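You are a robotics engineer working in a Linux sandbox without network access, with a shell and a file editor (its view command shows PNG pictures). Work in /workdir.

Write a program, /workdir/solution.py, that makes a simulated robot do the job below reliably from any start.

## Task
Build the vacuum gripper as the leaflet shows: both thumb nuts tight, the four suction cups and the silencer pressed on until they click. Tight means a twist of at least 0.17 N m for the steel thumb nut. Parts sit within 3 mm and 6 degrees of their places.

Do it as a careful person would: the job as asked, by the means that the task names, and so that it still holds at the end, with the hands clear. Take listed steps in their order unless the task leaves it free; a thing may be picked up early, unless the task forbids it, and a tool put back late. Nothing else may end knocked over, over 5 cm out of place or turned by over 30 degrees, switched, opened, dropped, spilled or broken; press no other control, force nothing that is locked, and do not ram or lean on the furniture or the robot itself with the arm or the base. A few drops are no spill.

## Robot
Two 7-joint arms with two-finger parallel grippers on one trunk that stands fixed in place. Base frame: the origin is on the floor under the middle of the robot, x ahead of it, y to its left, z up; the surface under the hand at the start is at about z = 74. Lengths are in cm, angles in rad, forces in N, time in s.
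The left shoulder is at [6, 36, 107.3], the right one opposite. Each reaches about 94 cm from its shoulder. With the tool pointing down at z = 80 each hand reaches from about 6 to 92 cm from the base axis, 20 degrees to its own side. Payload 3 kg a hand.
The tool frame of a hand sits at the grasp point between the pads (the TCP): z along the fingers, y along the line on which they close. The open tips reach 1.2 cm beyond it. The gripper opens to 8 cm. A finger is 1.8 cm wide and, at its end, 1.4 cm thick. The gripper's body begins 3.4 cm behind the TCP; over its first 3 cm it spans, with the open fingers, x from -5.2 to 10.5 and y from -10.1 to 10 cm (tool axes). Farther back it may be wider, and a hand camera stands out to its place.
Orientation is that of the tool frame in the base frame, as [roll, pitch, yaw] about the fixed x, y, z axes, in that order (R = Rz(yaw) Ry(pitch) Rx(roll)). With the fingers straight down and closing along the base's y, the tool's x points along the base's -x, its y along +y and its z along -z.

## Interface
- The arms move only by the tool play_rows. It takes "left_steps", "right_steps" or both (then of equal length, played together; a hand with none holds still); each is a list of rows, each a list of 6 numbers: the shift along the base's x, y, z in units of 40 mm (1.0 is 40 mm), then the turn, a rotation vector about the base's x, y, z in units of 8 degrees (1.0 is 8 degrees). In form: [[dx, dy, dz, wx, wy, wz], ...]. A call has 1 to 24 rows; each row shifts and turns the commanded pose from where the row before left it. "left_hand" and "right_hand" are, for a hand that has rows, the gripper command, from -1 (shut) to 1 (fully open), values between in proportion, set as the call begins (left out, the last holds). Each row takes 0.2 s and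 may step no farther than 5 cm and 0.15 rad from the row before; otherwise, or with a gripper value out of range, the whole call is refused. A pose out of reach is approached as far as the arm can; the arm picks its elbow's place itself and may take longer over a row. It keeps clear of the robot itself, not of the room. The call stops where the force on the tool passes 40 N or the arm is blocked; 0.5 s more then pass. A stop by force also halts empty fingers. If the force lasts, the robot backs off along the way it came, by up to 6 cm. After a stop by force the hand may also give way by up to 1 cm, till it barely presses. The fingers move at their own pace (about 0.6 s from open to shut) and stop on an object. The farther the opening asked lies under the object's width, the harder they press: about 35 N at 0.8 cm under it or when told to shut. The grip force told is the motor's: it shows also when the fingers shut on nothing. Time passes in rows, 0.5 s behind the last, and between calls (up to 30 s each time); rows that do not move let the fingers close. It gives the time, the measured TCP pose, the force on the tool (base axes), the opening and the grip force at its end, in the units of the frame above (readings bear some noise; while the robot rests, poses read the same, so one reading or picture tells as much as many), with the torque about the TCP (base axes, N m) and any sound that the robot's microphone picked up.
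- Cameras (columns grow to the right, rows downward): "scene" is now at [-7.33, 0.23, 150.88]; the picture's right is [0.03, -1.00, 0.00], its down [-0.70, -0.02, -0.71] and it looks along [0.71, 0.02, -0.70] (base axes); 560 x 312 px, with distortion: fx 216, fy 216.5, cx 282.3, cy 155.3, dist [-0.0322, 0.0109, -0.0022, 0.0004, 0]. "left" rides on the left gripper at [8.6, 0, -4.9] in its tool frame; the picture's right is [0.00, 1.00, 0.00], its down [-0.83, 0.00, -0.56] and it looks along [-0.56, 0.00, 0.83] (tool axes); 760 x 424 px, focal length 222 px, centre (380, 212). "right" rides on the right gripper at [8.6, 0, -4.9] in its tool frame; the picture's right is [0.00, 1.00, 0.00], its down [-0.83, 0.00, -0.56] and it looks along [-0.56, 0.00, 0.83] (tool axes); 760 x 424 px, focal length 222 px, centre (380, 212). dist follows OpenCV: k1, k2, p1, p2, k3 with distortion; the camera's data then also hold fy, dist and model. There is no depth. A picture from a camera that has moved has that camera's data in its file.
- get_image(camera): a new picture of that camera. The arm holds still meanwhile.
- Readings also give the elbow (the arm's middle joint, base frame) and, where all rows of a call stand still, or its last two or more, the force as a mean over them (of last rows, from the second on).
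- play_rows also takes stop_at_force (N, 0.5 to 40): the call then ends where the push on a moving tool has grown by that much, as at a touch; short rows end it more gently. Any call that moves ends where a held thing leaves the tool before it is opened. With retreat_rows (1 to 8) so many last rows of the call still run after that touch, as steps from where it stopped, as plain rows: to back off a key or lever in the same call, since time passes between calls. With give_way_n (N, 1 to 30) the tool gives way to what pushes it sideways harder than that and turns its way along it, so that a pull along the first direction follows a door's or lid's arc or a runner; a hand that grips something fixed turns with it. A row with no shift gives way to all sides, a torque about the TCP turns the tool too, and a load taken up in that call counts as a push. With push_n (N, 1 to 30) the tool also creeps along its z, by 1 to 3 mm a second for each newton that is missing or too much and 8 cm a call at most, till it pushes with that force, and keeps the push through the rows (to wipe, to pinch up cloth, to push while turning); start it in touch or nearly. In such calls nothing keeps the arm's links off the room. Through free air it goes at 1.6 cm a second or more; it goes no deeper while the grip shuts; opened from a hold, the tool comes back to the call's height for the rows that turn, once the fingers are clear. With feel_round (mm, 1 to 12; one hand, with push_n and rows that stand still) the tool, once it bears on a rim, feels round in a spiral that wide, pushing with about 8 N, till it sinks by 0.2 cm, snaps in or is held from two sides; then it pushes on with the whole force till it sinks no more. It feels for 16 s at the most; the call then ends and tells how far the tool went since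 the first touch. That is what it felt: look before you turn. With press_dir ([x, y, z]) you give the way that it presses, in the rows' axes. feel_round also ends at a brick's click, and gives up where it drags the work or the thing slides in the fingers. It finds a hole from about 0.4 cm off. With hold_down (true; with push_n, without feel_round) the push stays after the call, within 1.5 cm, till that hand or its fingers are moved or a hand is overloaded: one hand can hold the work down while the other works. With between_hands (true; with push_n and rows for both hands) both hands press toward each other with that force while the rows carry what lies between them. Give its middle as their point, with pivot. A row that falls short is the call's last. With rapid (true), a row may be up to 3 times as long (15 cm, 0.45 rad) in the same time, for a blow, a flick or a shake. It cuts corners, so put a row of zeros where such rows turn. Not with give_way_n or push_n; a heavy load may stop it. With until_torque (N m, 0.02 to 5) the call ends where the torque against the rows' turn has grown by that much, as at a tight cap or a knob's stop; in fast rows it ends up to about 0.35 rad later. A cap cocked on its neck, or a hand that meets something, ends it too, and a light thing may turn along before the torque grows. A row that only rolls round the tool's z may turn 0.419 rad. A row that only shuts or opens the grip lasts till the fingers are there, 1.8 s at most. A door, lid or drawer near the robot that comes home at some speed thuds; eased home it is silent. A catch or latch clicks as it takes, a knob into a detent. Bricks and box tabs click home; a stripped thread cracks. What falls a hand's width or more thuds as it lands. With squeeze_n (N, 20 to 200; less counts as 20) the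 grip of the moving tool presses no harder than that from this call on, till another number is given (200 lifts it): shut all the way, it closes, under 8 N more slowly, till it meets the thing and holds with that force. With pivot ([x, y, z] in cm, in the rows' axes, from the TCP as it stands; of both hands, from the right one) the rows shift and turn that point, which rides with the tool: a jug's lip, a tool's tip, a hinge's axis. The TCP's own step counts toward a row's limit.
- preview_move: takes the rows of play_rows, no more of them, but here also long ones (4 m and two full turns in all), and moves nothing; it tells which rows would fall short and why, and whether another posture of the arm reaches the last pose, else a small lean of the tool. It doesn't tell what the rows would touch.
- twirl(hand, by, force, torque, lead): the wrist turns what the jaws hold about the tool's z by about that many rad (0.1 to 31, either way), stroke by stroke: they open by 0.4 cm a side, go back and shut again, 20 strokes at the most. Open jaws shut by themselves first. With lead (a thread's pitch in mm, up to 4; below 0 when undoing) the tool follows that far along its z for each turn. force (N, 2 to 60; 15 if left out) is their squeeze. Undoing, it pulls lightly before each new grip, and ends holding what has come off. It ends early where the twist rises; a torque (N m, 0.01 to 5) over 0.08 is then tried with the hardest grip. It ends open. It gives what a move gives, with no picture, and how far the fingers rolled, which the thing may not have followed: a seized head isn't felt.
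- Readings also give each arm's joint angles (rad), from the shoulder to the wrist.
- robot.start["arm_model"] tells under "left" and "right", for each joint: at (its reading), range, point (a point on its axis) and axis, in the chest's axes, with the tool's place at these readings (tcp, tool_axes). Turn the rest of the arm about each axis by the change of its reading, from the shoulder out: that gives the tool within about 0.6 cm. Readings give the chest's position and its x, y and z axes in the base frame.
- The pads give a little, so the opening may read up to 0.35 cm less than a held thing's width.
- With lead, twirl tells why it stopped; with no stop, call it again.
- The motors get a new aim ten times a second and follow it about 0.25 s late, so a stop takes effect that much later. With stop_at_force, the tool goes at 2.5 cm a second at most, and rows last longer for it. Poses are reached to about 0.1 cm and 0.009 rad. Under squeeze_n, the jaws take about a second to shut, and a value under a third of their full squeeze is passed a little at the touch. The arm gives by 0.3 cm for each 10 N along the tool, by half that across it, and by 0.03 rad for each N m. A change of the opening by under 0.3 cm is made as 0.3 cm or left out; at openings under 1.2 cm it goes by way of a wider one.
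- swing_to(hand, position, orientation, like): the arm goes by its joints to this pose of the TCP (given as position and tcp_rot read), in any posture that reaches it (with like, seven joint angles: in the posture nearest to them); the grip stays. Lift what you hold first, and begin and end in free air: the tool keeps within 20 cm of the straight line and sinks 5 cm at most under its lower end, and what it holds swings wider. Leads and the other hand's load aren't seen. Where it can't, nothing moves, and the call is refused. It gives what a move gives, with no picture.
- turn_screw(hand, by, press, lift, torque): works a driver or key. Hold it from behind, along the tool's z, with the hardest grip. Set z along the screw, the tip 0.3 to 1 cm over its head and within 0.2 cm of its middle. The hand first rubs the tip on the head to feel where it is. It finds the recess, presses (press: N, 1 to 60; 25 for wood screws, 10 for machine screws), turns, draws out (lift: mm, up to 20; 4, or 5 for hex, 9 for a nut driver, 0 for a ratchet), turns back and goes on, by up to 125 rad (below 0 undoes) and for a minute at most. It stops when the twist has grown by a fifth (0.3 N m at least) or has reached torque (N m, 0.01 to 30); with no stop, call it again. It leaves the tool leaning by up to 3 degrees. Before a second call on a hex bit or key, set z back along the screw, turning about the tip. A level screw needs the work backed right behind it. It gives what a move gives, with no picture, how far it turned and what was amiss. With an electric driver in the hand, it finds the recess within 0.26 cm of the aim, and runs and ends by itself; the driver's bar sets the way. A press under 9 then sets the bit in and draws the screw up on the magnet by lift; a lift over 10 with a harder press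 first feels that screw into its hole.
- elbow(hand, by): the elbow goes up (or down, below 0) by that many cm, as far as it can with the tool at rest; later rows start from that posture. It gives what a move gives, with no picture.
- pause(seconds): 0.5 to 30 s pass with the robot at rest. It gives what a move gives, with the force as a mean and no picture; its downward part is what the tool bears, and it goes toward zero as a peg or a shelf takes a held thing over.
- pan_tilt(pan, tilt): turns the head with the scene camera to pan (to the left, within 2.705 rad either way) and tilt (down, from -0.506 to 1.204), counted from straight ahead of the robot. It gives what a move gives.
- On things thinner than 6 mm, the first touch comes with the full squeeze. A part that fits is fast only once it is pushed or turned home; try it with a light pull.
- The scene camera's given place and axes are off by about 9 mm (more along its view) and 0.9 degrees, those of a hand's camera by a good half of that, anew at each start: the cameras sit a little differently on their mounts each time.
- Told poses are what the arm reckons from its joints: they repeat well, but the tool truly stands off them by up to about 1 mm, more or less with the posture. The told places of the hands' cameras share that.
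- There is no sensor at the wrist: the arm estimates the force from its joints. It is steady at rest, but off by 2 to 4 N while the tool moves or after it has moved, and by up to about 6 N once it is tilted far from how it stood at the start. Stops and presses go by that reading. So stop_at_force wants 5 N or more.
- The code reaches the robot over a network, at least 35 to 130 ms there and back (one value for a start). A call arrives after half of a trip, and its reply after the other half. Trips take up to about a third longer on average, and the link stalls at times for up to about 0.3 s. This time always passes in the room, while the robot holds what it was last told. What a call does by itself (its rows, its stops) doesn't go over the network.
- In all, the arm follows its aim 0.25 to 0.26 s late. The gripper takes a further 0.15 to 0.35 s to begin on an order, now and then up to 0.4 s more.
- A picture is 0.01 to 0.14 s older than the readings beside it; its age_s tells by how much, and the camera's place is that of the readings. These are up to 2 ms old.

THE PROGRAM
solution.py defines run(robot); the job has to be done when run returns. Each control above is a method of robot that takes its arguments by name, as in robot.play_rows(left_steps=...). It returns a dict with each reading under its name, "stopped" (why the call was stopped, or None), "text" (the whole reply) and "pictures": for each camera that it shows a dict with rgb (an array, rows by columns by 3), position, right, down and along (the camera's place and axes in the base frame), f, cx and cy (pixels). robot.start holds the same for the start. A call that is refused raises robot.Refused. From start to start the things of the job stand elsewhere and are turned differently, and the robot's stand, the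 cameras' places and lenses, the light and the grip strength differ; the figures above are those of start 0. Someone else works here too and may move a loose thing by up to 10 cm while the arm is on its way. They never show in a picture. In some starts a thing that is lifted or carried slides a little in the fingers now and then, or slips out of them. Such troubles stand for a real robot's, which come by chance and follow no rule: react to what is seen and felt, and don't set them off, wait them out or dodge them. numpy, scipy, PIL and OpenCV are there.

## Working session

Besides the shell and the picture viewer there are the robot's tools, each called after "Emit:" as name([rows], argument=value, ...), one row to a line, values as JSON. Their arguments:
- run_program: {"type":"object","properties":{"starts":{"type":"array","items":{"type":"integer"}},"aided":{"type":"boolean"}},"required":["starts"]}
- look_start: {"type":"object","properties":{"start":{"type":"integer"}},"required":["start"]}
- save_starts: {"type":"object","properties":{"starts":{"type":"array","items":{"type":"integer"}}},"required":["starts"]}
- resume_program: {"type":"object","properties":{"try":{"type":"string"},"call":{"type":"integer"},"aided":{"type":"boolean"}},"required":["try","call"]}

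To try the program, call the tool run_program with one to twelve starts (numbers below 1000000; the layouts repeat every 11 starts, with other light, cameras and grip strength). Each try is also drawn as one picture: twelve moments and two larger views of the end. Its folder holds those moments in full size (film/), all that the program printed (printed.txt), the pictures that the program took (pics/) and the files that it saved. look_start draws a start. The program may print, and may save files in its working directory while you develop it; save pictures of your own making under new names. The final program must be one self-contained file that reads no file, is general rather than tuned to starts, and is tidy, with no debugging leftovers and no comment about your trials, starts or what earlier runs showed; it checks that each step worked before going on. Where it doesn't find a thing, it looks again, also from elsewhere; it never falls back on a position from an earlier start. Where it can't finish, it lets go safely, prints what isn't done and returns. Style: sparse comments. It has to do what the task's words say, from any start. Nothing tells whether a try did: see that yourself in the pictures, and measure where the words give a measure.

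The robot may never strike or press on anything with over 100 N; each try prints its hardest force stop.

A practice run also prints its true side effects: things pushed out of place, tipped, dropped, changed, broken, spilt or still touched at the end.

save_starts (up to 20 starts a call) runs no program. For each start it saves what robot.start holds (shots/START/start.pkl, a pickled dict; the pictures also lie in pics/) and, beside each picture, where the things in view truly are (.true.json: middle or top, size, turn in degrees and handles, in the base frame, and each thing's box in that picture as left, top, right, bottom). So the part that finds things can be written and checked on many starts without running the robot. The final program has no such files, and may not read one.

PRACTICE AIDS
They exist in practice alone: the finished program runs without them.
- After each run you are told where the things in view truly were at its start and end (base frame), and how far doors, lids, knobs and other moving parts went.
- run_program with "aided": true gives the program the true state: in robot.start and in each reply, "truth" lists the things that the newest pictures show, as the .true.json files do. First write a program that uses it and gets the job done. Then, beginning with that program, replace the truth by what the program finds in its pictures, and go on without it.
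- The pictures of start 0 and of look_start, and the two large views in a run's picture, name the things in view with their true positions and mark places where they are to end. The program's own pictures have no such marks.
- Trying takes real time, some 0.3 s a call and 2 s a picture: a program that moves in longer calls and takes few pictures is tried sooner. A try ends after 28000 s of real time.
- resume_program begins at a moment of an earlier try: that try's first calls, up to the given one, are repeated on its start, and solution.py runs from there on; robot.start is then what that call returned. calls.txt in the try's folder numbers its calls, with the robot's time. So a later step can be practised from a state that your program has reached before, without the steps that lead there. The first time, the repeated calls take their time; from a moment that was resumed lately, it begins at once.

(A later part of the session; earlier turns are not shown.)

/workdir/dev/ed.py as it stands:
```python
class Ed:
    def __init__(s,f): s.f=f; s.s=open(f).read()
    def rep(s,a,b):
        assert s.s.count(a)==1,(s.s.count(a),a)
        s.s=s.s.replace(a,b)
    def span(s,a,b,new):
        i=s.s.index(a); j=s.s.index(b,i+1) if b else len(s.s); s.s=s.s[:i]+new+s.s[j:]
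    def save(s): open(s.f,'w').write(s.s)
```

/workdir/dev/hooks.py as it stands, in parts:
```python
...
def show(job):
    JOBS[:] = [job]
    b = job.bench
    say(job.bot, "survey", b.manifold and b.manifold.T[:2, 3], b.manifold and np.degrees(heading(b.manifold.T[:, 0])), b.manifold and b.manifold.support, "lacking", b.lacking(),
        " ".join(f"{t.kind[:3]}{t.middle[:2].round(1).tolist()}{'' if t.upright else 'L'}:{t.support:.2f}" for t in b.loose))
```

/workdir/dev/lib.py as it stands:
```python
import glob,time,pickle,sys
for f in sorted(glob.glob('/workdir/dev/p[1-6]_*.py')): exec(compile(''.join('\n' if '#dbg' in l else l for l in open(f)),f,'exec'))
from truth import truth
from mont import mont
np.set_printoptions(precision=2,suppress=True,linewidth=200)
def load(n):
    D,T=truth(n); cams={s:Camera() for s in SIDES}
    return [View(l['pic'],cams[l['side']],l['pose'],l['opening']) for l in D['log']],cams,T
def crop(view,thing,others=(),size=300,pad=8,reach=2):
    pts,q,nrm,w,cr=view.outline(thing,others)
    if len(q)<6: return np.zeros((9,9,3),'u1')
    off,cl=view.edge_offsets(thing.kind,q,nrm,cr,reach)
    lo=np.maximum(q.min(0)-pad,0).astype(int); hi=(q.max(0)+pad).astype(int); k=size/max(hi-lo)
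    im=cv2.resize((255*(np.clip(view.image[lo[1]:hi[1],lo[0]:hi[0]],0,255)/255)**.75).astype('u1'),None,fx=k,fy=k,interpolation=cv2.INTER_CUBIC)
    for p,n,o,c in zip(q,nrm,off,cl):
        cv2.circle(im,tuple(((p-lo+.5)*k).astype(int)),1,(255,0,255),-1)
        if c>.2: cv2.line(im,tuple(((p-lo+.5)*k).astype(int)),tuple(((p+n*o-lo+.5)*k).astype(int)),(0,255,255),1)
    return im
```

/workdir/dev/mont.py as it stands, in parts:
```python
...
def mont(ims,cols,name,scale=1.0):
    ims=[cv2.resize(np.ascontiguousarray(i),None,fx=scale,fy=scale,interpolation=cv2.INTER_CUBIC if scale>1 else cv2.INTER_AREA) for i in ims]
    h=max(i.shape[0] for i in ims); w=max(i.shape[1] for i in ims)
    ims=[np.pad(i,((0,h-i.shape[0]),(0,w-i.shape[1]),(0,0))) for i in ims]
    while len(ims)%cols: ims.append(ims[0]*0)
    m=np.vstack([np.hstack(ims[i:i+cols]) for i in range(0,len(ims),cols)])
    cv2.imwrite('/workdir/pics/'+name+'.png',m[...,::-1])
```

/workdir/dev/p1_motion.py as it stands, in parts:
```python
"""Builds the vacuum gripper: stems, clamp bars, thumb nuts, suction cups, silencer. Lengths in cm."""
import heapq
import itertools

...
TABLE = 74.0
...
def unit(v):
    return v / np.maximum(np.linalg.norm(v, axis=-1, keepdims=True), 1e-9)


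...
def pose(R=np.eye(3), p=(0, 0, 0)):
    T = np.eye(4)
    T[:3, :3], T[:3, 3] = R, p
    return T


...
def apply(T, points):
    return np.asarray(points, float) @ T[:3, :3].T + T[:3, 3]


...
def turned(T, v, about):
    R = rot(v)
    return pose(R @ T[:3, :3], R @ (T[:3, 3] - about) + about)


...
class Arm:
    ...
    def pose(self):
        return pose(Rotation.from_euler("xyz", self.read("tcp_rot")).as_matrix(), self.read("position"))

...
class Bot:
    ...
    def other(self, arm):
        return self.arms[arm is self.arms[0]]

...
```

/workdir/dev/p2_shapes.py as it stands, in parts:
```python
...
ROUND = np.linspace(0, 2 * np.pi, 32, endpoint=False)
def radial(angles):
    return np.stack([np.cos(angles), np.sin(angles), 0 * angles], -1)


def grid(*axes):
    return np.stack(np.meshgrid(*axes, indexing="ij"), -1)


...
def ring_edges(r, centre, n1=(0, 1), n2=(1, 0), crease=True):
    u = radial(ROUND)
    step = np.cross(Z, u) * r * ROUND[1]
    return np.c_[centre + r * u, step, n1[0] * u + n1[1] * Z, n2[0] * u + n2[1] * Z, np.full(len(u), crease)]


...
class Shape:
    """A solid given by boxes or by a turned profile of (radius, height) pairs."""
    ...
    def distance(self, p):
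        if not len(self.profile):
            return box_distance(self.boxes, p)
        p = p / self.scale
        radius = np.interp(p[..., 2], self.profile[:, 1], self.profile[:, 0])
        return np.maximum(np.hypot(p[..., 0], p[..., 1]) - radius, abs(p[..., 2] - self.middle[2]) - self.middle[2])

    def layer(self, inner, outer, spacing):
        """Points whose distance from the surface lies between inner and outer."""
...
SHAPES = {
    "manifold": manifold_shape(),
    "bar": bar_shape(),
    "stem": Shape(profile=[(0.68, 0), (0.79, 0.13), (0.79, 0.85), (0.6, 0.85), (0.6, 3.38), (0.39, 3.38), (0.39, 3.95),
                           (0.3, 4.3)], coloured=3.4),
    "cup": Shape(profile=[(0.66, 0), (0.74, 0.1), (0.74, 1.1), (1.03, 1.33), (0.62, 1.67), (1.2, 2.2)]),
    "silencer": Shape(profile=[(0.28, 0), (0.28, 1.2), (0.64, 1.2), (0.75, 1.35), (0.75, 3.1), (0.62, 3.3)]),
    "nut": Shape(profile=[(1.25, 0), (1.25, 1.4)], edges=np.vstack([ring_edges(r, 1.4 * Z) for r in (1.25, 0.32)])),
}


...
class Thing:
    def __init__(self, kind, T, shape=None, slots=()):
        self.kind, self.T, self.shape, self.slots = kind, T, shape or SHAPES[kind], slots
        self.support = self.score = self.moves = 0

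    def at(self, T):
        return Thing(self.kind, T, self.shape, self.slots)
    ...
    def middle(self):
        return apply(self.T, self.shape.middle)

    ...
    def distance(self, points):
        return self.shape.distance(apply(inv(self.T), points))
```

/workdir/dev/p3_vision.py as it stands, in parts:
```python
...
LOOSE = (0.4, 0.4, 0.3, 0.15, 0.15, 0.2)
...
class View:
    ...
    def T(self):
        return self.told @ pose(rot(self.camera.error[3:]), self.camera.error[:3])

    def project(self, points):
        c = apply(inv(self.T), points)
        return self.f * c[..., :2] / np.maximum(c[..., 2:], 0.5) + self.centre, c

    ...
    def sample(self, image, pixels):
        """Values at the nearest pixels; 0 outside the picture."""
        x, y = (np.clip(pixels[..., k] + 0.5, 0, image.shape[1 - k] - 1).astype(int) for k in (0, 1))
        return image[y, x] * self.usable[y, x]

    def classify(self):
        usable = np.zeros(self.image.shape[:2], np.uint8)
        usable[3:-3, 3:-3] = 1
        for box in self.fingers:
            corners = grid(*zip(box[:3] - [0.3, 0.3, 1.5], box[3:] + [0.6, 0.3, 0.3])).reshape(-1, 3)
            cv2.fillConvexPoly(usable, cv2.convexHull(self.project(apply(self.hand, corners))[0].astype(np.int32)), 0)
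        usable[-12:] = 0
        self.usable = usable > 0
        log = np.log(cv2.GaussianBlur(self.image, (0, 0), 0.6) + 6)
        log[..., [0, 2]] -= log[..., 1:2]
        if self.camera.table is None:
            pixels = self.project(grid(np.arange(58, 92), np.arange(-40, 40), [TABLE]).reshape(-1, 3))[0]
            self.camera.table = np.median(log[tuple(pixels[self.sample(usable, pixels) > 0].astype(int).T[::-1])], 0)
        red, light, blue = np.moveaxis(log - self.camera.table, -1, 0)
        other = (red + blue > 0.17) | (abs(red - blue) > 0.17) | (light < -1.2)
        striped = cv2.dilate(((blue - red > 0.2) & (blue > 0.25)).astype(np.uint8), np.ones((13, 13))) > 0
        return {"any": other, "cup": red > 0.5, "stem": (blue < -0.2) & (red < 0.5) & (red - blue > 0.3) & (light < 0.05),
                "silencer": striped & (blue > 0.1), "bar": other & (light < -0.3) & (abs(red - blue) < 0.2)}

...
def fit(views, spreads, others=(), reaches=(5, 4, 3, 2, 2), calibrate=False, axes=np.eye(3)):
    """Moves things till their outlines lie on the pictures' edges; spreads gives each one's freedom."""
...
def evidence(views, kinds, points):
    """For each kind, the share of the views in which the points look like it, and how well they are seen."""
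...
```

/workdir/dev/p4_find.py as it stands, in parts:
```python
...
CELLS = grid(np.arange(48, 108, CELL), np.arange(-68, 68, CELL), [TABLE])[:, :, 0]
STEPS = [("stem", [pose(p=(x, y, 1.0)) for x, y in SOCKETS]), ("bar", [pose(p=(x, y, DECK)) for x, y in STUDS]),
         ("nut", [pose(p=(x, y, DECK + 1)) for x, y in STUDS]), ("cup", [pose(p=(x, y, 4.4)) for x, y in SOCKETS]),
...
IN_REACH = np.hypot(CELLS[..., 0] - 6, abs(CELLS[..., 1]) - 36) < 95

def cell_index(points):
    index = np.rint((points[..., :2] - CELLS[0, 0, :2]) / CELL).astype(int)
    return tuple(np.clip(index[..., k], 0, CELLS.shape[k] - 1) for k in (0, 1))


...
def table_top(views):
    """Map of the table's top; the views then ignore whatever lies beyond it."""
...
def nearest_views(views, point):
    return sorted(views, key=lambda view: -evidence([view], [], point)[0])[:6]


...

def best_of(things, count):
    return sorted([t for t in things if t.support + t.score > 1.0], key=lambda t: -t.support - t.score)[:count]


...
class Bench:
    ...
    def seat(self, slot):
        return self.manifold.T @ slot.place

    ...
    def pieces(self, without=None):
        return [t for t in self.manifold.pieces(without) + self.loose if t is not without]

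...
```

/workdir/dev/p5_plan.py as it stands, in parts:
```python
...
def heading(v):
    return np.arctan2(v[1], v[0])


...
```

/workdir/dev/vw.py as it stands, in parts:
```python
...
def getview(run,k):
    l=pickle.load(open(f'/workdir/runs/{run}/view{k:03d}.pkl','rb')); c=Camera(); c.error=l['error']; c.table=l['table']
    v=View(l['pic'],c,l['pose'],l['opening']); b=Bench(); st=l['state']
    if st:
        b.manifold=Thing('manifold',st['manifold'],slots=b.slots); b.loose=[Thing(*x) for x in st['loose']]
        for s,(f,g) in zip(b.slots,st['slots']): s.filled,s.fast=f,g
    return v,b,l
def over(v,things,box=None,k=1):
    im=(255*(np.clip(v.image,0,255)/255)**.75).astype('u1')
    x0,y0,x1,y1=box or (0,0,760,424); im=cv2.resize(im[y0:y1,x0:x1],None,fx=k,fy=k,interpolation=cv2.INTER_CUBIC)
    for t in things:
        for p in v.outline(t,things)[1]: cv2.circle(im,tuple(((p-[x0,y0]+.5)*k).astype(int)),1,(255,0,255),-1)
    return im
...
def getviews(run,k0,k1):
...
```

View /workdir/pics/vw.png

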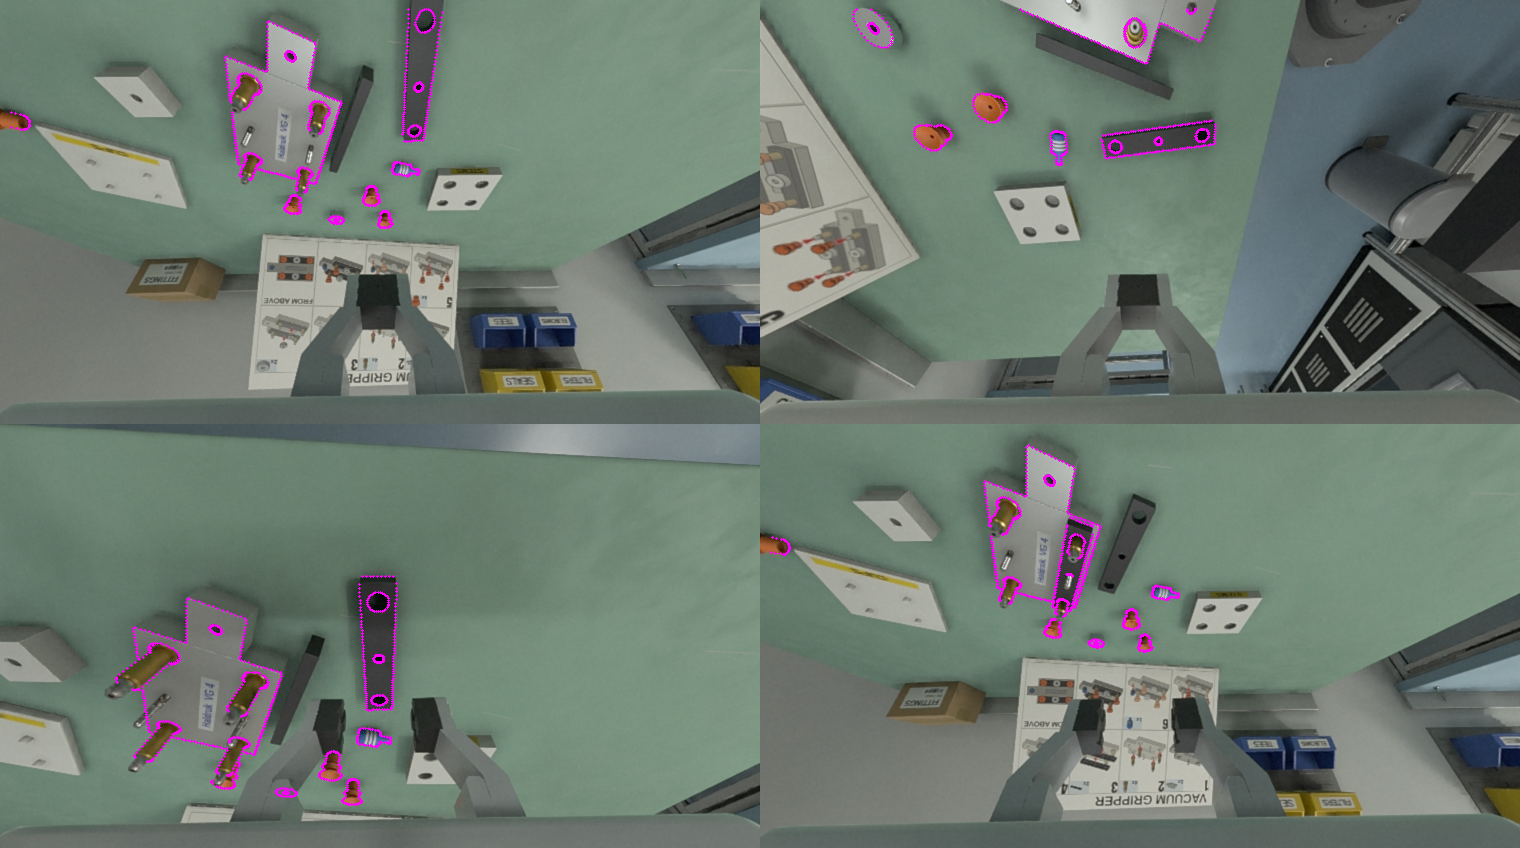

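```bash
cd /workdir/dev; export OMP_NUM_THREADS=1
cat > t5.py <<'EOF'
from vw import *
for run in ['020_start0','020_start2','020_start6','020_start7','021_start1','021_start3','021_start5','021_start8']:
    vs,_,_=getviews(run,1,12); _,b,_=getview(run,13)
    out={}
    for v in vs:
        log=np.log(cv2.GaussianBlur(v.image,(0,0),.6)+6); log[...,[0,2]]-=log[...,1:2]; log-=v.camera.table
        def add(name,p):
            q,c=v.project(p)
            if np.linalg.norm(c,axis=1).mean()>36: return
            ok=v.sample(v.usable,q)>0
            if ok.sum()>3: out.setdefault(name,[]).append(np.median(log[tuple(np.rint(q[ok]).astype(int).T[::-1])],0))
        for t in b.loose:
            if t.kind=='nut':
                add('nut top',apply(t.T,.85*radial(ROUND)+1.4*Z))
                d=unit((v.T[:3,3]-t.middle)*[1,1,0])
                if np.linalg.norm((v.T[:3,3]-t.middle)[:2])>14: add('nut side',t.middle+1.25*radial(heading(d)+np.linspace(-.8,.8,9)))
            if t.kind=='bar': add('bar',apply(t.T,[(x,0,1) for x in (-3,-2,-1.5,1.5,2,3)]))
        add('deck',apply(b.manifold.T,[(x,y,1.8) for x in (-2,2) for y in (-3.5,-2,2,3.5)]))
    print(run,' | '.join(f"{k} {np.median(v,0)} L{np.percentile(np.array(v)[:,1],[5,95])}" for k,v in sorted(out.items())))
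vs,_,_=getviews('021_start8',41,52); _,b,_=getview('021_start8',53)
ims=[]
for run,a,k in (('021_start8',41,53),('021_start3',57,69),('021_start5',43,55)):
  vs,_,_=getviews(run,a,a+11); _,b,_=getview(run,k)
  for v in nearest_views(vs,b.manifold.middle)[:4]:
    q=v.project(b.manifold.middle)[0].astype(int); x,y=np.clip(q-[95,80],0,[570,264]); ims.append(over(v,[],(x,y,x+190,y+160),2))
mont(ims,4,'vw')
EOF
python t5.py
```

```text
020_start0 bar [ 0.24 -0.64  0.16] L[-0.96 -0.52] | deck [0.23 0.04 0.12] L[-0.07  0.18] | nut side [ 0.   -0.47  0.01] L[-0.72  0.18] | nut top [0.21 0.26 0.15] L[-0.24  0.61]
020_start2 bar [ 0.25 -0.83  0.16] L[-1.21 -0.47] | deck [0.23 0.12 0.11] L[-0.03  0.36] | nut side [-0.01 -0.61  0.01] L[-0.7  -0.49] | nut top [ 0.21 -0.37  0.15] L[-0.45  0.23]
020_start6 bar [ 0.25 -0.81  0.16] L[-1.07 -0.62] | deck [0.23 0.12 0.12] L[-0.12  0.15] | nut side [-0.02 -0.35  0.01] L[-0.45  0.08] | nut top [0.2  0.2  0.16] L[-0.03  0.74]
020_start7 bar [ 0.25 -0.83  0.17] L[-1.19 -0.74] | deck [0.23 0.16 0.11] L[0.05 0.23] | nut side [-0.   -0.49  0.01] L[-0.64  0.06] | nut top [ 0.2  -0.21  0.14] L[-0.39  0.42]
021_start1 bar [ 0.24 -0.52  0.14] L[-0.78 -0.26] | deck [ 0.23 -0.03  0.12] L[-0.08  0.02] | nut side [-0.02 -0.5   0.01] L[-0.66 -0.4 ] | nut top [0.22 0.12 0.15] L[-0.15  0.58]
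021_start3 bar [ 0.24 -0.96  0.16] L[-1.14 -0.49] | deck [0.23 0.06 0.12] L[-0.18  0.47] | nut side [-0.02 -0.52  0.  ] L[-0.61 -0.47] | nut top [0.21 0.19 0.15] L[-0.3   0.68]
021_start5 bar [ 0.25 -0.9   0.17] L[-1.14 -0.55] | deck [0.22 0.11 0.12] L[-0.01  0.24] | nut side [ 0.09 -0.55  0.06] L[-0.63 -0.33] | nut top [ 0.21 -0.17  0.13] L[-0.28  0.19]
021_start8 bar [ 0.25 -0.95  0.17] L[-1.04 -0.6 ] | deck [0.23 0.02 0.12] L[-0.18  0.22] | nut side [ 0.   -0.51 -0.  ] L[-1.23 -0.41] | nut top [0.21 0.07 0.15] L[-0.38  0.42]
```

View /workdir/pics/vw.png

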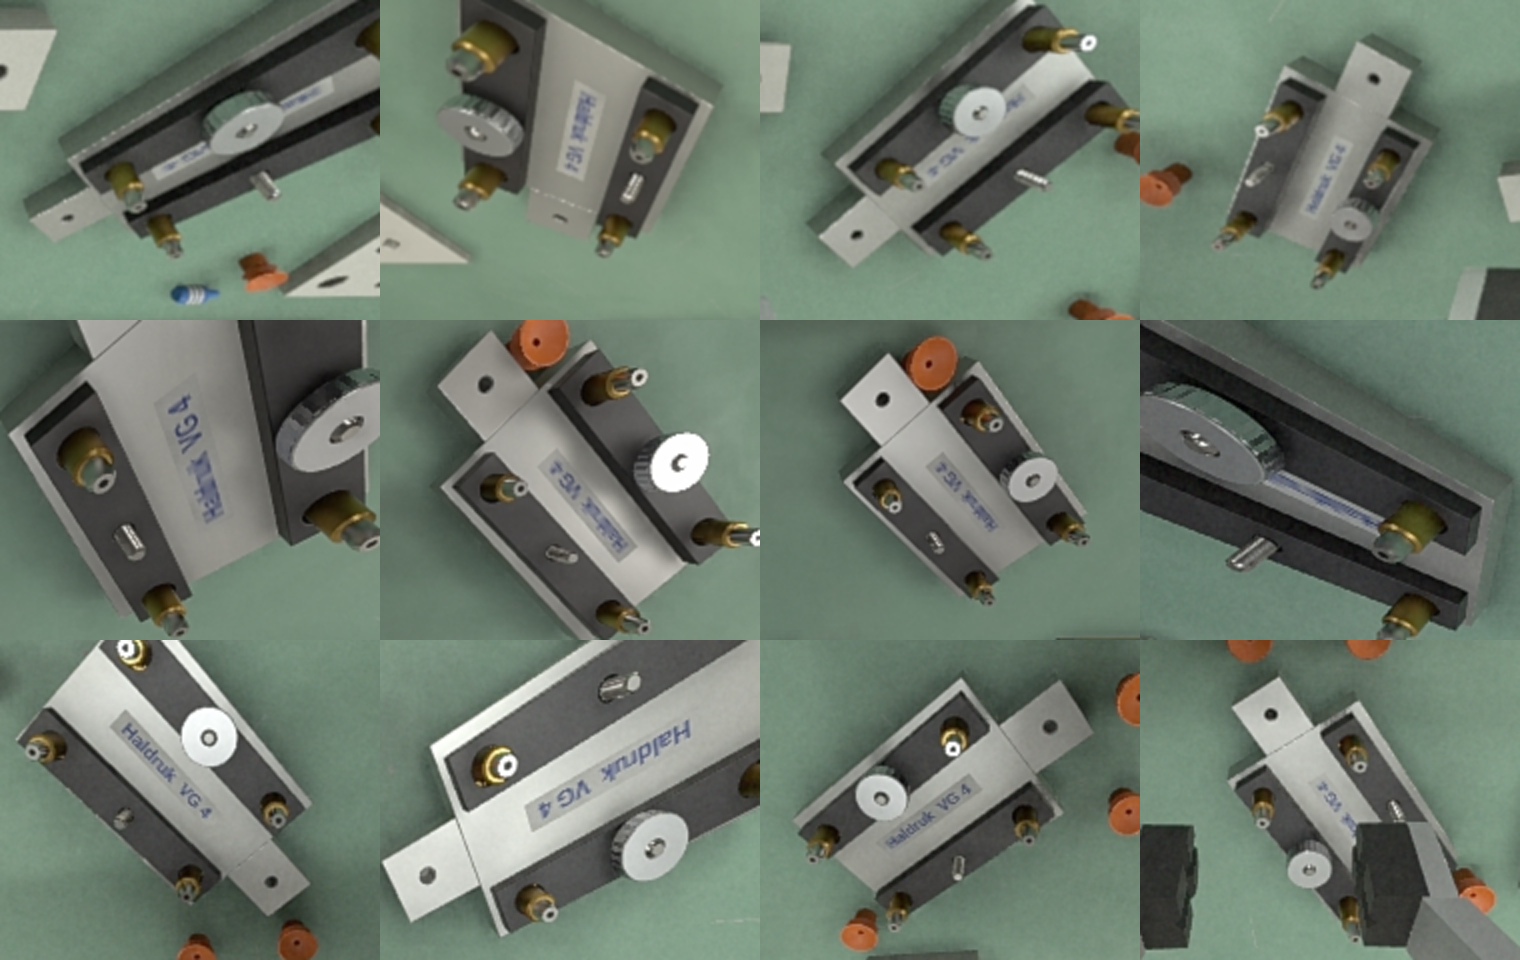

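```bash
cd /workdir/dev; export OMP_NUM_THREADS=1; cp -r /workdir/dev /workdir/dev_bak5; python - <<'EOF'
from ed import Ed
e=Ed('p2_shapes.py')
e.rep('''    "nut": Shape(profile=[(1.25, 0), (1.25, 1.4)], edges=np.vstack([ring_edges(r, 1.4 * Z) for r in (1.25, 0.32)])),
''','''    "nut": Shape(profile=[(1.25, 0), (1.25, 1.4)],
                 edges=np.vstack([ring_edges(r, z * Z, (0, up)) for r in (1.25, 0.32) for z, up in ((1.4, 1), (0, -1))])),
''')
e.rep('''        self.support = self.score = self.moves = 0
''','''        self.support = self.score = self.moves = 0
        self.astray = False
''')
e.save()
e=Ed('p3_vision.py')
e.rep('''        return {"any": other, "cup": red > 0.5,''','''        slope = np.sqrt(sum((cv2.Sobel(self.image, -1, *d) ** 2).sum(2) for d in ((1, 0), (0, 1))))
        edges = cv2.dilate(np.clip(slope * np.exp(4.8 - self.camera.table[1]) / 80 - 0.35, 0, 1), np.ones((3, 3)))
        return {"any": other, "nut": edges, "cup": red > 0.5,''')
e.save()
e=Ed('p4_find.py')
e.rep('''def best_of(things, count):
''','''def likely_poses(views, kind, known):
    """Poses of a part, at any height and tilt, that agree with its colour or, for the shiny nut, with edges."""
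    shape, random, spacing = SHAPES[kind], np.random.default_rng(0), 0.25
    low = np.array([52, -62, TABLE])
    plane = low + grid(np.arange(0, 48, spacing), np.arange(0, 124, spacing), [0])[:, :, 0]
    block = np.stack([np.nan_to_num(evidence(views, [kind], plane + k * spacing * Z)[0]) for k in range(30)], -1)
    block *= IN_REACH[cell_index(plane)][..., None] & (np.arange(30) > 0)

    def index(points):
        k = np.clip(np.rint((points - low) / spacing).astype(int), 0, np.array(block.shape) - 1)
        return tuple(np.moveaxis(k, -1, 0))

    def scores(R, centres):
        inside, around = (block[index(centres[..., None, :] + p @ R.swapaxes(-1, -2))].mean(-1) for p in (plus, minus))
        return inside - 0.5 * around

    for thing in known:
        block[index(apply(thing.T, thing.shape.layer(-9, 0.15, 0.2)))] = 0
    if kind == "nut":
        plus, minus = (np.vstack([r * radial(ROUND) + z * Z for r in rs for z in (0, 1.4)]) for rs in ([1.25], [0.8, 1.7]))
    else:
        plus, minus = shape.layer(-9, -0.12, 0.3), shape.layer(0.2, 0.5, 0.4)
    plus, minus = (random.permutation(p)[:64] - shape.middle for p in (plus, minus))
    seeds, best = low + spacing * np.argwhere(block >= 0.7 * block.max()), []
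    for _ in range(40):
        R = Rotation.from_quat(random.normal(size=(8000, 4))).as_matrix()
        centres = random.choice(seeds, len(R)) - (R @ random.choice(plus, len(R))[..., None])[..., 0]
        best += [(R[k], centres[k]) for k in np.argsort(-scores(R, centres))[:8]]
    R, centres = map(np.array, zip(*best))
    half = (shape.high - shape.low) / 2
    for step in 0.35 * 0.8 ** np.arange(9):
        noise = step * random.normal(size=(2, len(R), 30, 3)) * (np.arange(30) > 0)[:, None]
        turns = Rotation.from_rotvec((noise[0] / np.sqrt(half @ half - half ** 2)).reshape(-1, 3)).as_matrix()
        R, centres = R[:, None] @ turns.reshape(-1, 30, 3, 3), centres[:, None] + noise[1] * half ** 0.5 @ R.swapaxes(1, 2)
        winners = np.arange(len(R)), scores(R, centres).argmax(1)
        R, centres = R[winners], centres[winners]
    return sorted(zip(scores(R, centres), (pose(r, c - r @ shape.middle) for r, c in zip(R, centres))), key=lambda f: -f[0])


def find_astray(views, kind, known):
    """A part that lies on something, leans or stands on edge; or None."""
    tried, axis = [], 0 if kind == "bar" else 2
    for score, T in likely_poses(views, kind, known):
        thing = Thing(kind, T)
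        if kind in ("bar", "nut") and T[2, 2] < 0:
            thing.T = turned(T, np.pi * T[:3, 0], thing.middle)
        if all(np.linalg.norm(thing.middle - middle) > 0.6 or thing.T[:3, axis] @ way < 0.85 for middle, way, _ in tried):
            tried.append((thing.middle, thing.T[:3, axis], thing))
            thing.score, thing.astray = score, True
            for reaches in ((6, 5, 4), (3, 2, 2)):
                fit(nearest_views(views, thing.middle), {thing: LOOSE}, known, reaches)
            if len(tried) == 12:
                break
    find_astray.tried = [t for _, _, t in tried]  #dbg
    free = [t for _, _, t in tried if all(np.mean(k.distance(t.cloud) < -0.15) < 0.15 for k in known)]
    return max([t for t in free if t.support > 0.5], key=lambda t: t.support + t.score, default=None)


def best_of(things, count):
''')
e.save()
EOF
sed -i "s/exec(compile(''.join('\\\\n' if '#dbg' in l else l for l in open(f))/exec(compile(''.join('\\\\n' if '#dbg' in l and '.tried' not in l else l for l in open(f))/" lib.py; head -2 lib.py
cat > t6.py <<'EOF'
from vw import *
def test(run,a,n,kind,hide=None):
    vs,b,l=getviews(run,a,a+n-1); _,b,_=getview(run,a+n)
    table_top(vs)
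    if hide is not None:
        s=b.slots[hide]; s.filled=False; print('  true',apply(b.seat(s),SHAPES[kind].middle))
    tr=l['state']['truth'] if l['state'] else []
    t0=time.time(); t=find_astray(vs,kind,b.pieces())
    print(run,kind,'%.0fs'%(time.time()-t0),t and (t.middle,t.T[:3,2],round(t.support,2),round(float(t.score),2)))
    print('    ',' '.join(f"{x.middle.round(1)}{x.score:.2f}/{x.support:.2f}" for x in find_astray.tried[:7]),flush=True)
    return vs,b,t
if __name__=='__main__':
    C=[('020_start6',30,20,'bar'),('021_start8',41,12,'nut',6),('021_start3',57,12,'nut',6),('021_start5',43,12,'nut',6),('021_start8',41,12,'stem'),('021_start8',41,12,'nut'),('021_start8',41,12,'bar'),('021_start8',41,12,'cup')]
    for c in C[int(sys.argv[1])::4]:
        if len(c)==5:
            _,b,_=getview(c[0],c[1]+c[2]); c=c[:4]+([k for k in (6,7) if b.slots[k].filled][0],)
        test(*c)
EOF
for k in 0 1 2 3; do python t6.py $k > /tmp/t6_$k.txt 2>&1 & done; wait; cat /tmp/t6_?.txt; grep -n "survey\|TROUBLE" /workdir/runs/018_start6/trace.txt | cut -c1-120
```

```text
import glob,time,pickle,sys
for f in sorted(glob.glob('/workdir/dev/p[1-6]_*.py')): exec(compile(''.join('\n' if '#dbg' in l and '.tried' not in l else l for l in open(f)),f,'exec'))
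020_start6 bar 32s (array([66.54, 22.59, 74.49]), array([ 0.  , -0.02,  1.  ]), np.float64(0.88), 0.71)
     [70.7 15.8 75.5]0.71/0.65 [66.5 22.6 74.5]0.71/0.88 [70.7 15.8 75.2]0.71/0.73 [83.8 66.6 80.2]0.70/0.09 [93.3 67.1 79.9]0.70/0.16 [83.7 65.6 80.2]0.69/0.08 [92.9 68.4 79.7]0.69/0.00
021_start8 stem 18s None
     [ 71.2 -21.7  74.7]0.82/0.36 [ 71.2 -22.7  74.8]0.82/0.31 [ 71.2 -22.4  74.9]0.79/0.40 [ 71.2 -21.9  74.6]0.78/0.41 [ 71.2 -23.2  74.6]0.77/0.36 [ 71.2 -21.   74.9]0.71/0.40
  true [68.28 -1.62 77.5 ]
021_start8 nut 25s (array([71.14, 11.35, 75.46]), array([ 0.01, -0.04,  1.  ]), np.float64(0.8), 0.69)
     [71.1 11.4 75.5]0.69/0.80 [82.8 12.2 75.5]0.68/0.81 [94.4  5.  81.9]0.63/0.55 [96.4 10.7 79.5]0.63/0.52 [96.   9.9 79.1]0.62/0.54 [95.8  9.8 79.1]0.62/0.54 [95.6  9.2 77.9]0.62/0.54
021_start8 nut 23s (array([71.16, 11.35, 75.43]), array([-0.07, -0.05,  1.  ]), np.float64(0.74), 0.69)
     [71.2 11.4 75.4]0.69/0.74 [96.6 12.1 79.9]0.65/0.53 [ 65.9 -30.6  75.5]0.65/0.77 [96.8 12.4 79.8]0.64/0.39 [94.4  4.6 80.9]0.64/0.38 [95.8  9.  78.1]0.63/0.47 [96.9 14.2 80.5]0.63/0.50
  true [62.82 -2.22 77.5 ]
021_start3 nut 25s (array([ 66.03, -27.39,  75.4 ]), array([-0.05, -0.07,  1.  ]), np.float64(0.74), 0.65)
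     [ 80.1 -10.2  75.4]0.66/0.61 [ 66.  -27.4  75.4]0.65/0.74 [94.7 -6.1 81.5]0.64/0.44 [96.1 10.1 81.7]0.63/0.39 [96.   9.1 78.3]0.63/0.38 [96.1  9.5 81.8]0.63/0.43 [ 95.9 -10.   82.2]0.63/0.40
021_start8 bar 26s None
     [96.3 -8.1 86. ]0.76/0.21 [96.4 -8.  83.8]0.74/0.21 [96.3 -7.9 85.1]0.73/0.21 [96.3 -8.  88.6]0.73/0.12 [96.3 -7.9 87.5]0.72/0.16 [96.4 -8.1 84.7]0.72/0.18 [96.4 -8.3 85.7]0.71/0.20
  true [ 81.16 -17.87  77.5 ]
021_start5 nut 25s (array([ 68.28, -14.93,  75.44]), array([0.02, 0.13, 0.99]), np.float64(0.78), 0.74)
     [ 68.3 -14.9  75.4]0.74/0.78 [85.3 -7.1 75.5]0.72/0.74 [ 68.4 -21.1  75.5]0.69/0.81 [93.2 -1.5 81.1]0.67/0.39 [ 70.7 -45.6  76.1]0.66/0.44 [ 70.5 -45.6  75.4]0.65/0.60 [94.6 -5.8 82.5]0.65/0.40
021_start8 cup 24s None
     [ 65.8 -30.4  76.6]0.80/0.26 [ 65.8 -30.5  76.5]0.79/0.32 [ 65.8 -30.4  76.5]0.79/0.32 [ 65.8 -30.4  76.7]0.78/0.32 [ 66.  -30.1  76.8]0.77/0.31 [ 66.  -30.5  76.4]0.77/0.35 [ 66.  -30.1  76.5]0.76/0.20
1:[18 v12 t12] survey [71.2   9.05] 155.78 0.96 lacking {} bar[66.5, 22.6]:0.98 bar[57.3, 28.0]:0.89 ste[65.6, 28.4]:0.9
4:[24 v13 t55] TROUBLE the stem slipped out of the fingers
5:[43 v25 t71] survey [71.23  9.05] 155.76 0.95 lacking {} bar[66.6, 22.6]:0.98 bar[57.3, 28.0]:0.93 ste[65.6, 28.4]:0.9
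24:[84 v37 t160] TROUBLE no way was found to take a stem
25:[103 v49 t176] survey [71.19  9.06] 155.77 0.91 lacking {} bar[66.5, 22.6]:0.96 bar[57.3, 28.0]:0.89 nut[60.6, -19.1]
26:[103 v49 t176] TROUBLE no way was found to take a stem
27:[121 v61 t218] survey [71.19  9.05] 155.7 0.91 lacking {} bar[66.5, 22.6]:0.96 bar[57.3, 28.0]:0.90 nut[60.6, -19.1]:
28:[121 v61 t218] TROUBLE no way was found to take a stem
29:[151 v81 t299] survey [71.22  9.04] 155.75 0.93 lacking {'stem': 1} bar[57.3, 28.0]:0.99 bar[66.6, 22.6]:0.99 nut[60.
30:[151 v81 t299] TROUBLE no stem was found
```

```bash
cd /workdir/dev; export OMP_NUM_THREADS=1; python - <<'EOF'
from ed import Ed
e=Ed('p4_find.py')
e.span('def likely_poses(','def best_of(things','''def unexplained(views, kind, known):
    """How much the room over the table looks like a kind of part, leaving out what the known things show."""
    masked = [copy.copy(view) for view in views]
    for view in masked:
        usable = view.usable.astype(np.uint8)
        for thing in known:
            pixels, c = view.project(thing.cloud)
            if (thing.kind == kind or len(thing.shape.profile)) and c[:, 2].min() > 3:
                cv2.fillConvexPoly(usable, cv2.convexHull(np.rint(pixels).astype(np.int32)), 0)
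        view.usable = cv2.erode(usable, np.ones((5, 5))) > 0
    block = np.zeros(ROOM_SIZE, np.float32)
    plane = ROOM + VOXEL * grid(*map(np.arange, ROOM_SIZE[:2]), [0])[:, :, 0]
    for k in range(1, ROOM_SIZE[2] - 1):
        share, seen = evidence(masked, [kind], plane + k * VOXEL * Z)
        block[1:-1, 1:-1, k] = (np.nan_to_num(share) * seen / (seen + 0.5) * IN_REACH[cell_index(plane)])[1:-1, 1:-1]
    for thing in known:
        block[voxel_index(apply(thing.T, thing.shape.layer(-9, 0.15, 0.2)))] = 0
    return block


def likely_poses(block, kind):
    """Poses at any height and tilt that agree with a part's colour or, for the shiny nut, with its rims."""
    shape, random = SHAPES[kind], np.random.default_rng(0)
    if kind == "nut":
        plus, minus = (np.vstack([r * radial(ROUND) + z * Z for r in rs for z in (0, 1.4)]) for rs in ([1.25], [0.8, 1.7]))
    else:
        plus, minus = shape.layer(-9, -0.12, 0.3), shape.layer(0.2, 0.5, 0.4)
    plus, minus = (random.permutation(p)[:64] - shape.middle for p in (plus, minus))

    def scores(R, centres):
        inside, around = (block[voxel_index(centres[..., None, :] + p @ R.swapaxes(-1, -2))].mean(-1) for p in (plus, minus))
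        return inside - 0.5 * around

    seeds, best = ROOM + VOXEL * np.argwhere(block >= 0.65 * block.max()), []
    for _ in range(40):
        R = Rotation.from_quat(random.normal(size=(8000, 4))).as_matrix()
        centres = random.choice(seeds, len(R)) - (R @ random.choice(plus, len(R))[..., None])[..., 0]
        best += [(R[k], centres[k]) for k in np.argsort(-scores(R, centres))[:8]]
    R, centres = map(np.array, zip(*best))
    half = (shape.high - shape.low) / 2
    for step in 0.35 * 0.8 ** np.arange(9):
        noise = step * random.normal(size=(2, len(R), 30, 3)) * (np.arange(30) > 0)[:, None]
        turns = Rotation.from_rotvec((noise[0] / np.sqrt(half @ half - half ** 2)).reshape(-1, 3)).as_matrix()
        R, centres = R[:, None] @ turns.reshape(-1, 30, 3, 3), centres[:, None] + noise[1] * half ** 0.5 @ R.swapaxes(1, 2)
        winners = np.arange(len(R)), scores(R, centres).argmax(1)
        R, centres = R[winners], centres[winners]
    return sorted(zip(scores(R, centres), (pose(r, c - r @ shape.middle) for r, c in zip(R, centres))), key=lambda f: -f[0])


def find_astray(views, kind, known, background):
    """A part that lies on something, leans or stands on edge; or None."""
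    tried, found, axis = [], [], 0 if kind == "bar" else 2
    for score, T in likely_poses(np.maximum(unexplained(views, kind, known) - background, 0), kind):
        thing = Thing(kind, T)
        if kind in ("bar", "nut") and T[2, 2] < 0:
            thing.T = turned(T, np.pi * T[:3, 0], thing.middle)
        if all(np.linalg.norm(thing.middle - middle) > 0.6 or thing.T[:3, axis] @ way < 0.85 for middle, way in tried):
            tried.append((thing.middle, thing.T[:3, axis]))
            thing.score, thing.astray = score, True
            for reaches in ((6, 5, 4), (3, 2, 2)):
                fit(nearest_views(views, thing.middle), {thing: LOOSE}, known, reaches)
            found.append(thing)
            if len(tried) == 12:
                break
    find_astray.tried = found  #dbg
    found = [t for t in found if t.support > 0.5 and t.score > 0.25 and not overlaps(t, known)]
    return max(found, key=lambda t: t.support + t.score, default=None)


def overlaps(thing, others):
    core = apply(thing.T, thing.shape.layer(-9, -0.1, 0.3))
    return any(np.mean(other.distance(core) < 0) > 0.3 for other in others)


''')
e.rep('''def cell_index(points):''','''def voxel_index(points):
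    return tuple(np.moveaxis(np.clip(np.rint((points - ROOM) / VOXEL).astype(int), 0, ROOM_SIZE - 1), -1, 0))


def cell_index(points):''')
e.rep('''STEPS = [''','''VOXEL, ROOM, ROOM_SIZE = 0.25, np.array([52, -62, TABLE]), np.array([192, 496, 30])
STEPS = [''')
e.save()
e=Ed('p1_motion.py'); e.rep('import heapq\n','import copy\nimport heapq\n'); e.save()
EOF
cat > t6.py <<'EOF'
from vw import *
def test(run,a,n,kind,hide=None,drop=None):
    vs,b,l=getviews(run,a,a+n-1); _,b,_=getview(run,a+n)
    v0,_,_=getviews(run,1,12); _,b0,_=getview(run,13)
    for v in v0: v.camera=vs[v0.index(v)%2].camera
    table_top(vs); table_top(v0)
    if hide is not None:
        s=b.slots[hide]; s.filled=False; print('  true',apply(b.seat(s),SHAPES[kind].middle))
    if drop: b.loose=[t for t in b.loose if not drop(t)]
    t0=time.time(); t=find_astray(vs,kind,b.pieces(),unexplained(v0,kind,b0.pieces()))
    print(run,kind,'%.0fs'%(time.time()-t0),t and (t.middle,t.T[:3,2],round(t.support,2),round(float(t.score),2)))
    print('    ',' '.join(f"{x.middle.round(1)}{x.score:.2f}/{x.support:.2f}" for x in find_astray.tried[:7]),flush=True)
    return vs,b,t
if __name__=='__main__':
    C=[('020_start6',30,20,'bar'),('021_start8',41,12,'nut',6),('021_start3',57,12,'nut',6),('021_start5',43,12,'nut',6),('021_start8',41,12,'stem'),('021_start8',41,12,'nut'),('021_start8',41,12,'bar'),('021_start8',41,12,'cup'),
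      ('018_start6',14,12,'stem',None,lambda t:t.kind=='stem' and not t.upright),('021_start8',41,12,'nut',None,lambda t:t.kind=='nut'),('021_start8',41,12,'silencer',None,lambda t:t.kind=='silencer'),('021_start8',41,12,'cup',None,lambda t:t.kind=='cup' and not t.upright)]
    for c in C[int(sys.argv[1])::4]:
        if len(c)==5:
            _,b,_=getview(c[0],c[1]+c[2]); c=c[:4]+([k for k in (6,7) if b.slots[k].filled][0],)
        test(*c)
EOF
for k in 0 1 2 3; do python t6.py $k > /tmp/t6_$k.txt 2>&1 & done; wait; cat /tmp/t6_?.txt
```

```text
020_start6 bar 44s (array([70.69, 15.77, 75.17]), array([0.4 , 0.91, 0.  ]), np.float64(0.74), 0.73)
     [70.7 15.8 75.2]0.73/0.74 [70.7 15.8 75.2]0.70/0.73 [70.7 15.8 75.2]0.68/0.74 [70.7 15.8 75.6]0.68/0.62 [71.3 15.5 75.2]0.68/0.66 [70.1 16.  75.2]0.66/0.68 [70.5 15.8 75.5]0.65/0.58
021_start8 stem 29s None
     [ 69.  -22.1  76.4]0.21/0.29 [ 68.9 -22.   77.3]0.21/0.19 [ 68.5 -22.2  77.6]0.19/0.17 [ 70.  -22.1  75.9]0.18/0.21 [ 68.8 -22.1  77.7]0.18/0.11 [ 68.7 -22.4  77. ]0.17/0.15 [ 69.3 -22.6  77.1]0.16/0.13
018_start6 stem 24s (array([72.58, 10.46, 76.54]), array([-0.99,  0.08, -0.08]), np.float64(0.92), 0.52)
     [72.6 10.5 76.5]0.52/0.92 [73.6 10.4 76.7]0.50/0.50 [74.  10.3 76.5]0.42/0.44 [72.6 10.7 77.2]0.42/0.63
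  true [68.28 -1.62 77.5 ]
021_start8 nut 32s (array([73.87, -6.65, 76.14]), array([0.46, 0.56, 0.69]), np.float64(0.55), 0.35)
     [73.8 -6.6 75.3]0.36/0.43 [73.4 -6.2 75.2]0.35/0.33 [73.9 -6.6 76.1]0.35/0.55 [73.4 -6.2 75.3]0.34/0.34 [73.9 -6.9 75.8]0.33/0.31 [77.2 -4.7 75. ]0.33/0.26 [77.4 -4.8 74.8]0.33/0.41
021_start8 nut 31s None
     [73.8 -6.5 75.2]0.36/0.41 [73.4 -6.1 74.9]0.36/0.38 [77.3 -4.6 74.7]0.35/0.30 [74.  -6.7 76.2]0.35/0.49 [73.9 -6.8 75.6]0.34/0.31 [77.4 -4.9 75.2]0.34/0.36 [73.5 -6.1 75. ]0.34/0.36
021_start8 nut 31s (array([ 65.62, -22.48,  74.64]), array([-0.01, -0.  ,  1.  ]), np.float64(0.98), 0.63)
     [ 65.6 -22.5  74.6]0.63/0.98 [ 65.7 -22.4  76. ]0.59/0.32 [ 65.6 -22.3  75.5]0.54/0.42 [ 65.8 -22.5  75.7]0.52/0.57 [ 65.7 -22.4  75.3]0.51/0.30 [ 65.7 -22.6  75.3]0.50/0.28 [ 65.6 -22.4  75.8]0.49/0.41
  true [62.82 -2.22 77.5 ]
021_start3 nut 32s (array([57.52, -7.85, 75.2 ]), array([ 0.02, -0.2 ,  0.98]), np.float64(0.62), 0.48)
     [57.7 -8.2 75.8]0.57/0.42 [57.7 -8.1 75.5]0.49/0.40 [57.5 -7.8 75.2]0.48/0.62 [57.7 -8.4 75.4]0.48/0.46 [57.7 -8.  76. ]0.47/0.40 [57.7 -8.1 75.6]0.46/0.47 [57.8 -8.2 76.4]0.46/0.45
021_start8 bar 35s None
     [94.5  3.  80.5]0.17/0.28 [94.6  1.5 80.5]0.16/0.27 [93.8  1.3 80.5]0.16/0.26 [94.7  1.4 80.1]0.15/0.27 [95.5 -5.1 78.6]0.15/0.36 [94.1 -2.  79.8]0.15/0.30 [94.7  2.3 80.4]0.15/0.27
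021_start8 silencer 29s (array([86.7 , 10.49, 74.79]), array([ 0.03, -1.  ,  0.  ]), np.float64(0.87), 0.7)
     [86.7  9.3 74.8]0.73/0.43 [86.7  9.4 74.8]0.73/0.64 [86.7 10.6 74.8]0.72/0.69 [86.9 10.5 74.8]0.71/0.40 [86.5  9.5 75. ]0.71/0.46 [86.8 10.4 74.7]0.71/0.36 [86.6 11.  74.9]0.70/0.36
  true [ 81.16 -17.87  77.5 ]
021_start5 nut 32s (array([ 81.19, -17.89,  77.45]), array([0.  , 0.03, 1.  ]), np.float64(0.96), 0.36)
     [ 81.3 -17.9  78.8]0.41/0.32 [ 80.6 -17.8  78.3]0.39/0.48 [ 79.4 -15.8  77.1]0.38/0.39 [ 79.7 -16.4  76.8]0.38/0.39 [ 79.1 -15.9  77.4]0.37/0.35 [ 79.8 -16.3  76.9]0.37/0.32 [ 79.4 -16.   77.2]0.37/0.39
021_start8 cup 31s None
     [93.4 -7.  80. ]0.20/0.08 [94.  -7.4 80.3]0.20/0.09 [94.4 -7.1 80. ]0.20/0.08 [93.5 -6.5 80.4]0.20/0.14 [93.6 -6.1 80.1]0.19/0.08 [94.4 -7.1 80. ]0.18/0.07 [93.5 -6.7 80.7]0.18/0.05
021_start8 cup 30s (array([ 68.64, -22.15,  75.02]), array([-0.98, -0.01,  0.19]), np.float64(0.92), 0.83)
     [ 68.5 -22.2  74.7]0.84/0.30 [ 68.6 -22.1  75. ]0.83/0.92 [ 68.6 -22.2  75. ]0.82/0.45 [ 68.7 -22.1  75. ]0.81/0.51 [ 68.4 -22.1  74.8]0.81/0.41 [ 68.4 -22.2  74.9]0.80/0.45 [ 68.3 -22.   75.1]0.80/0.41
```

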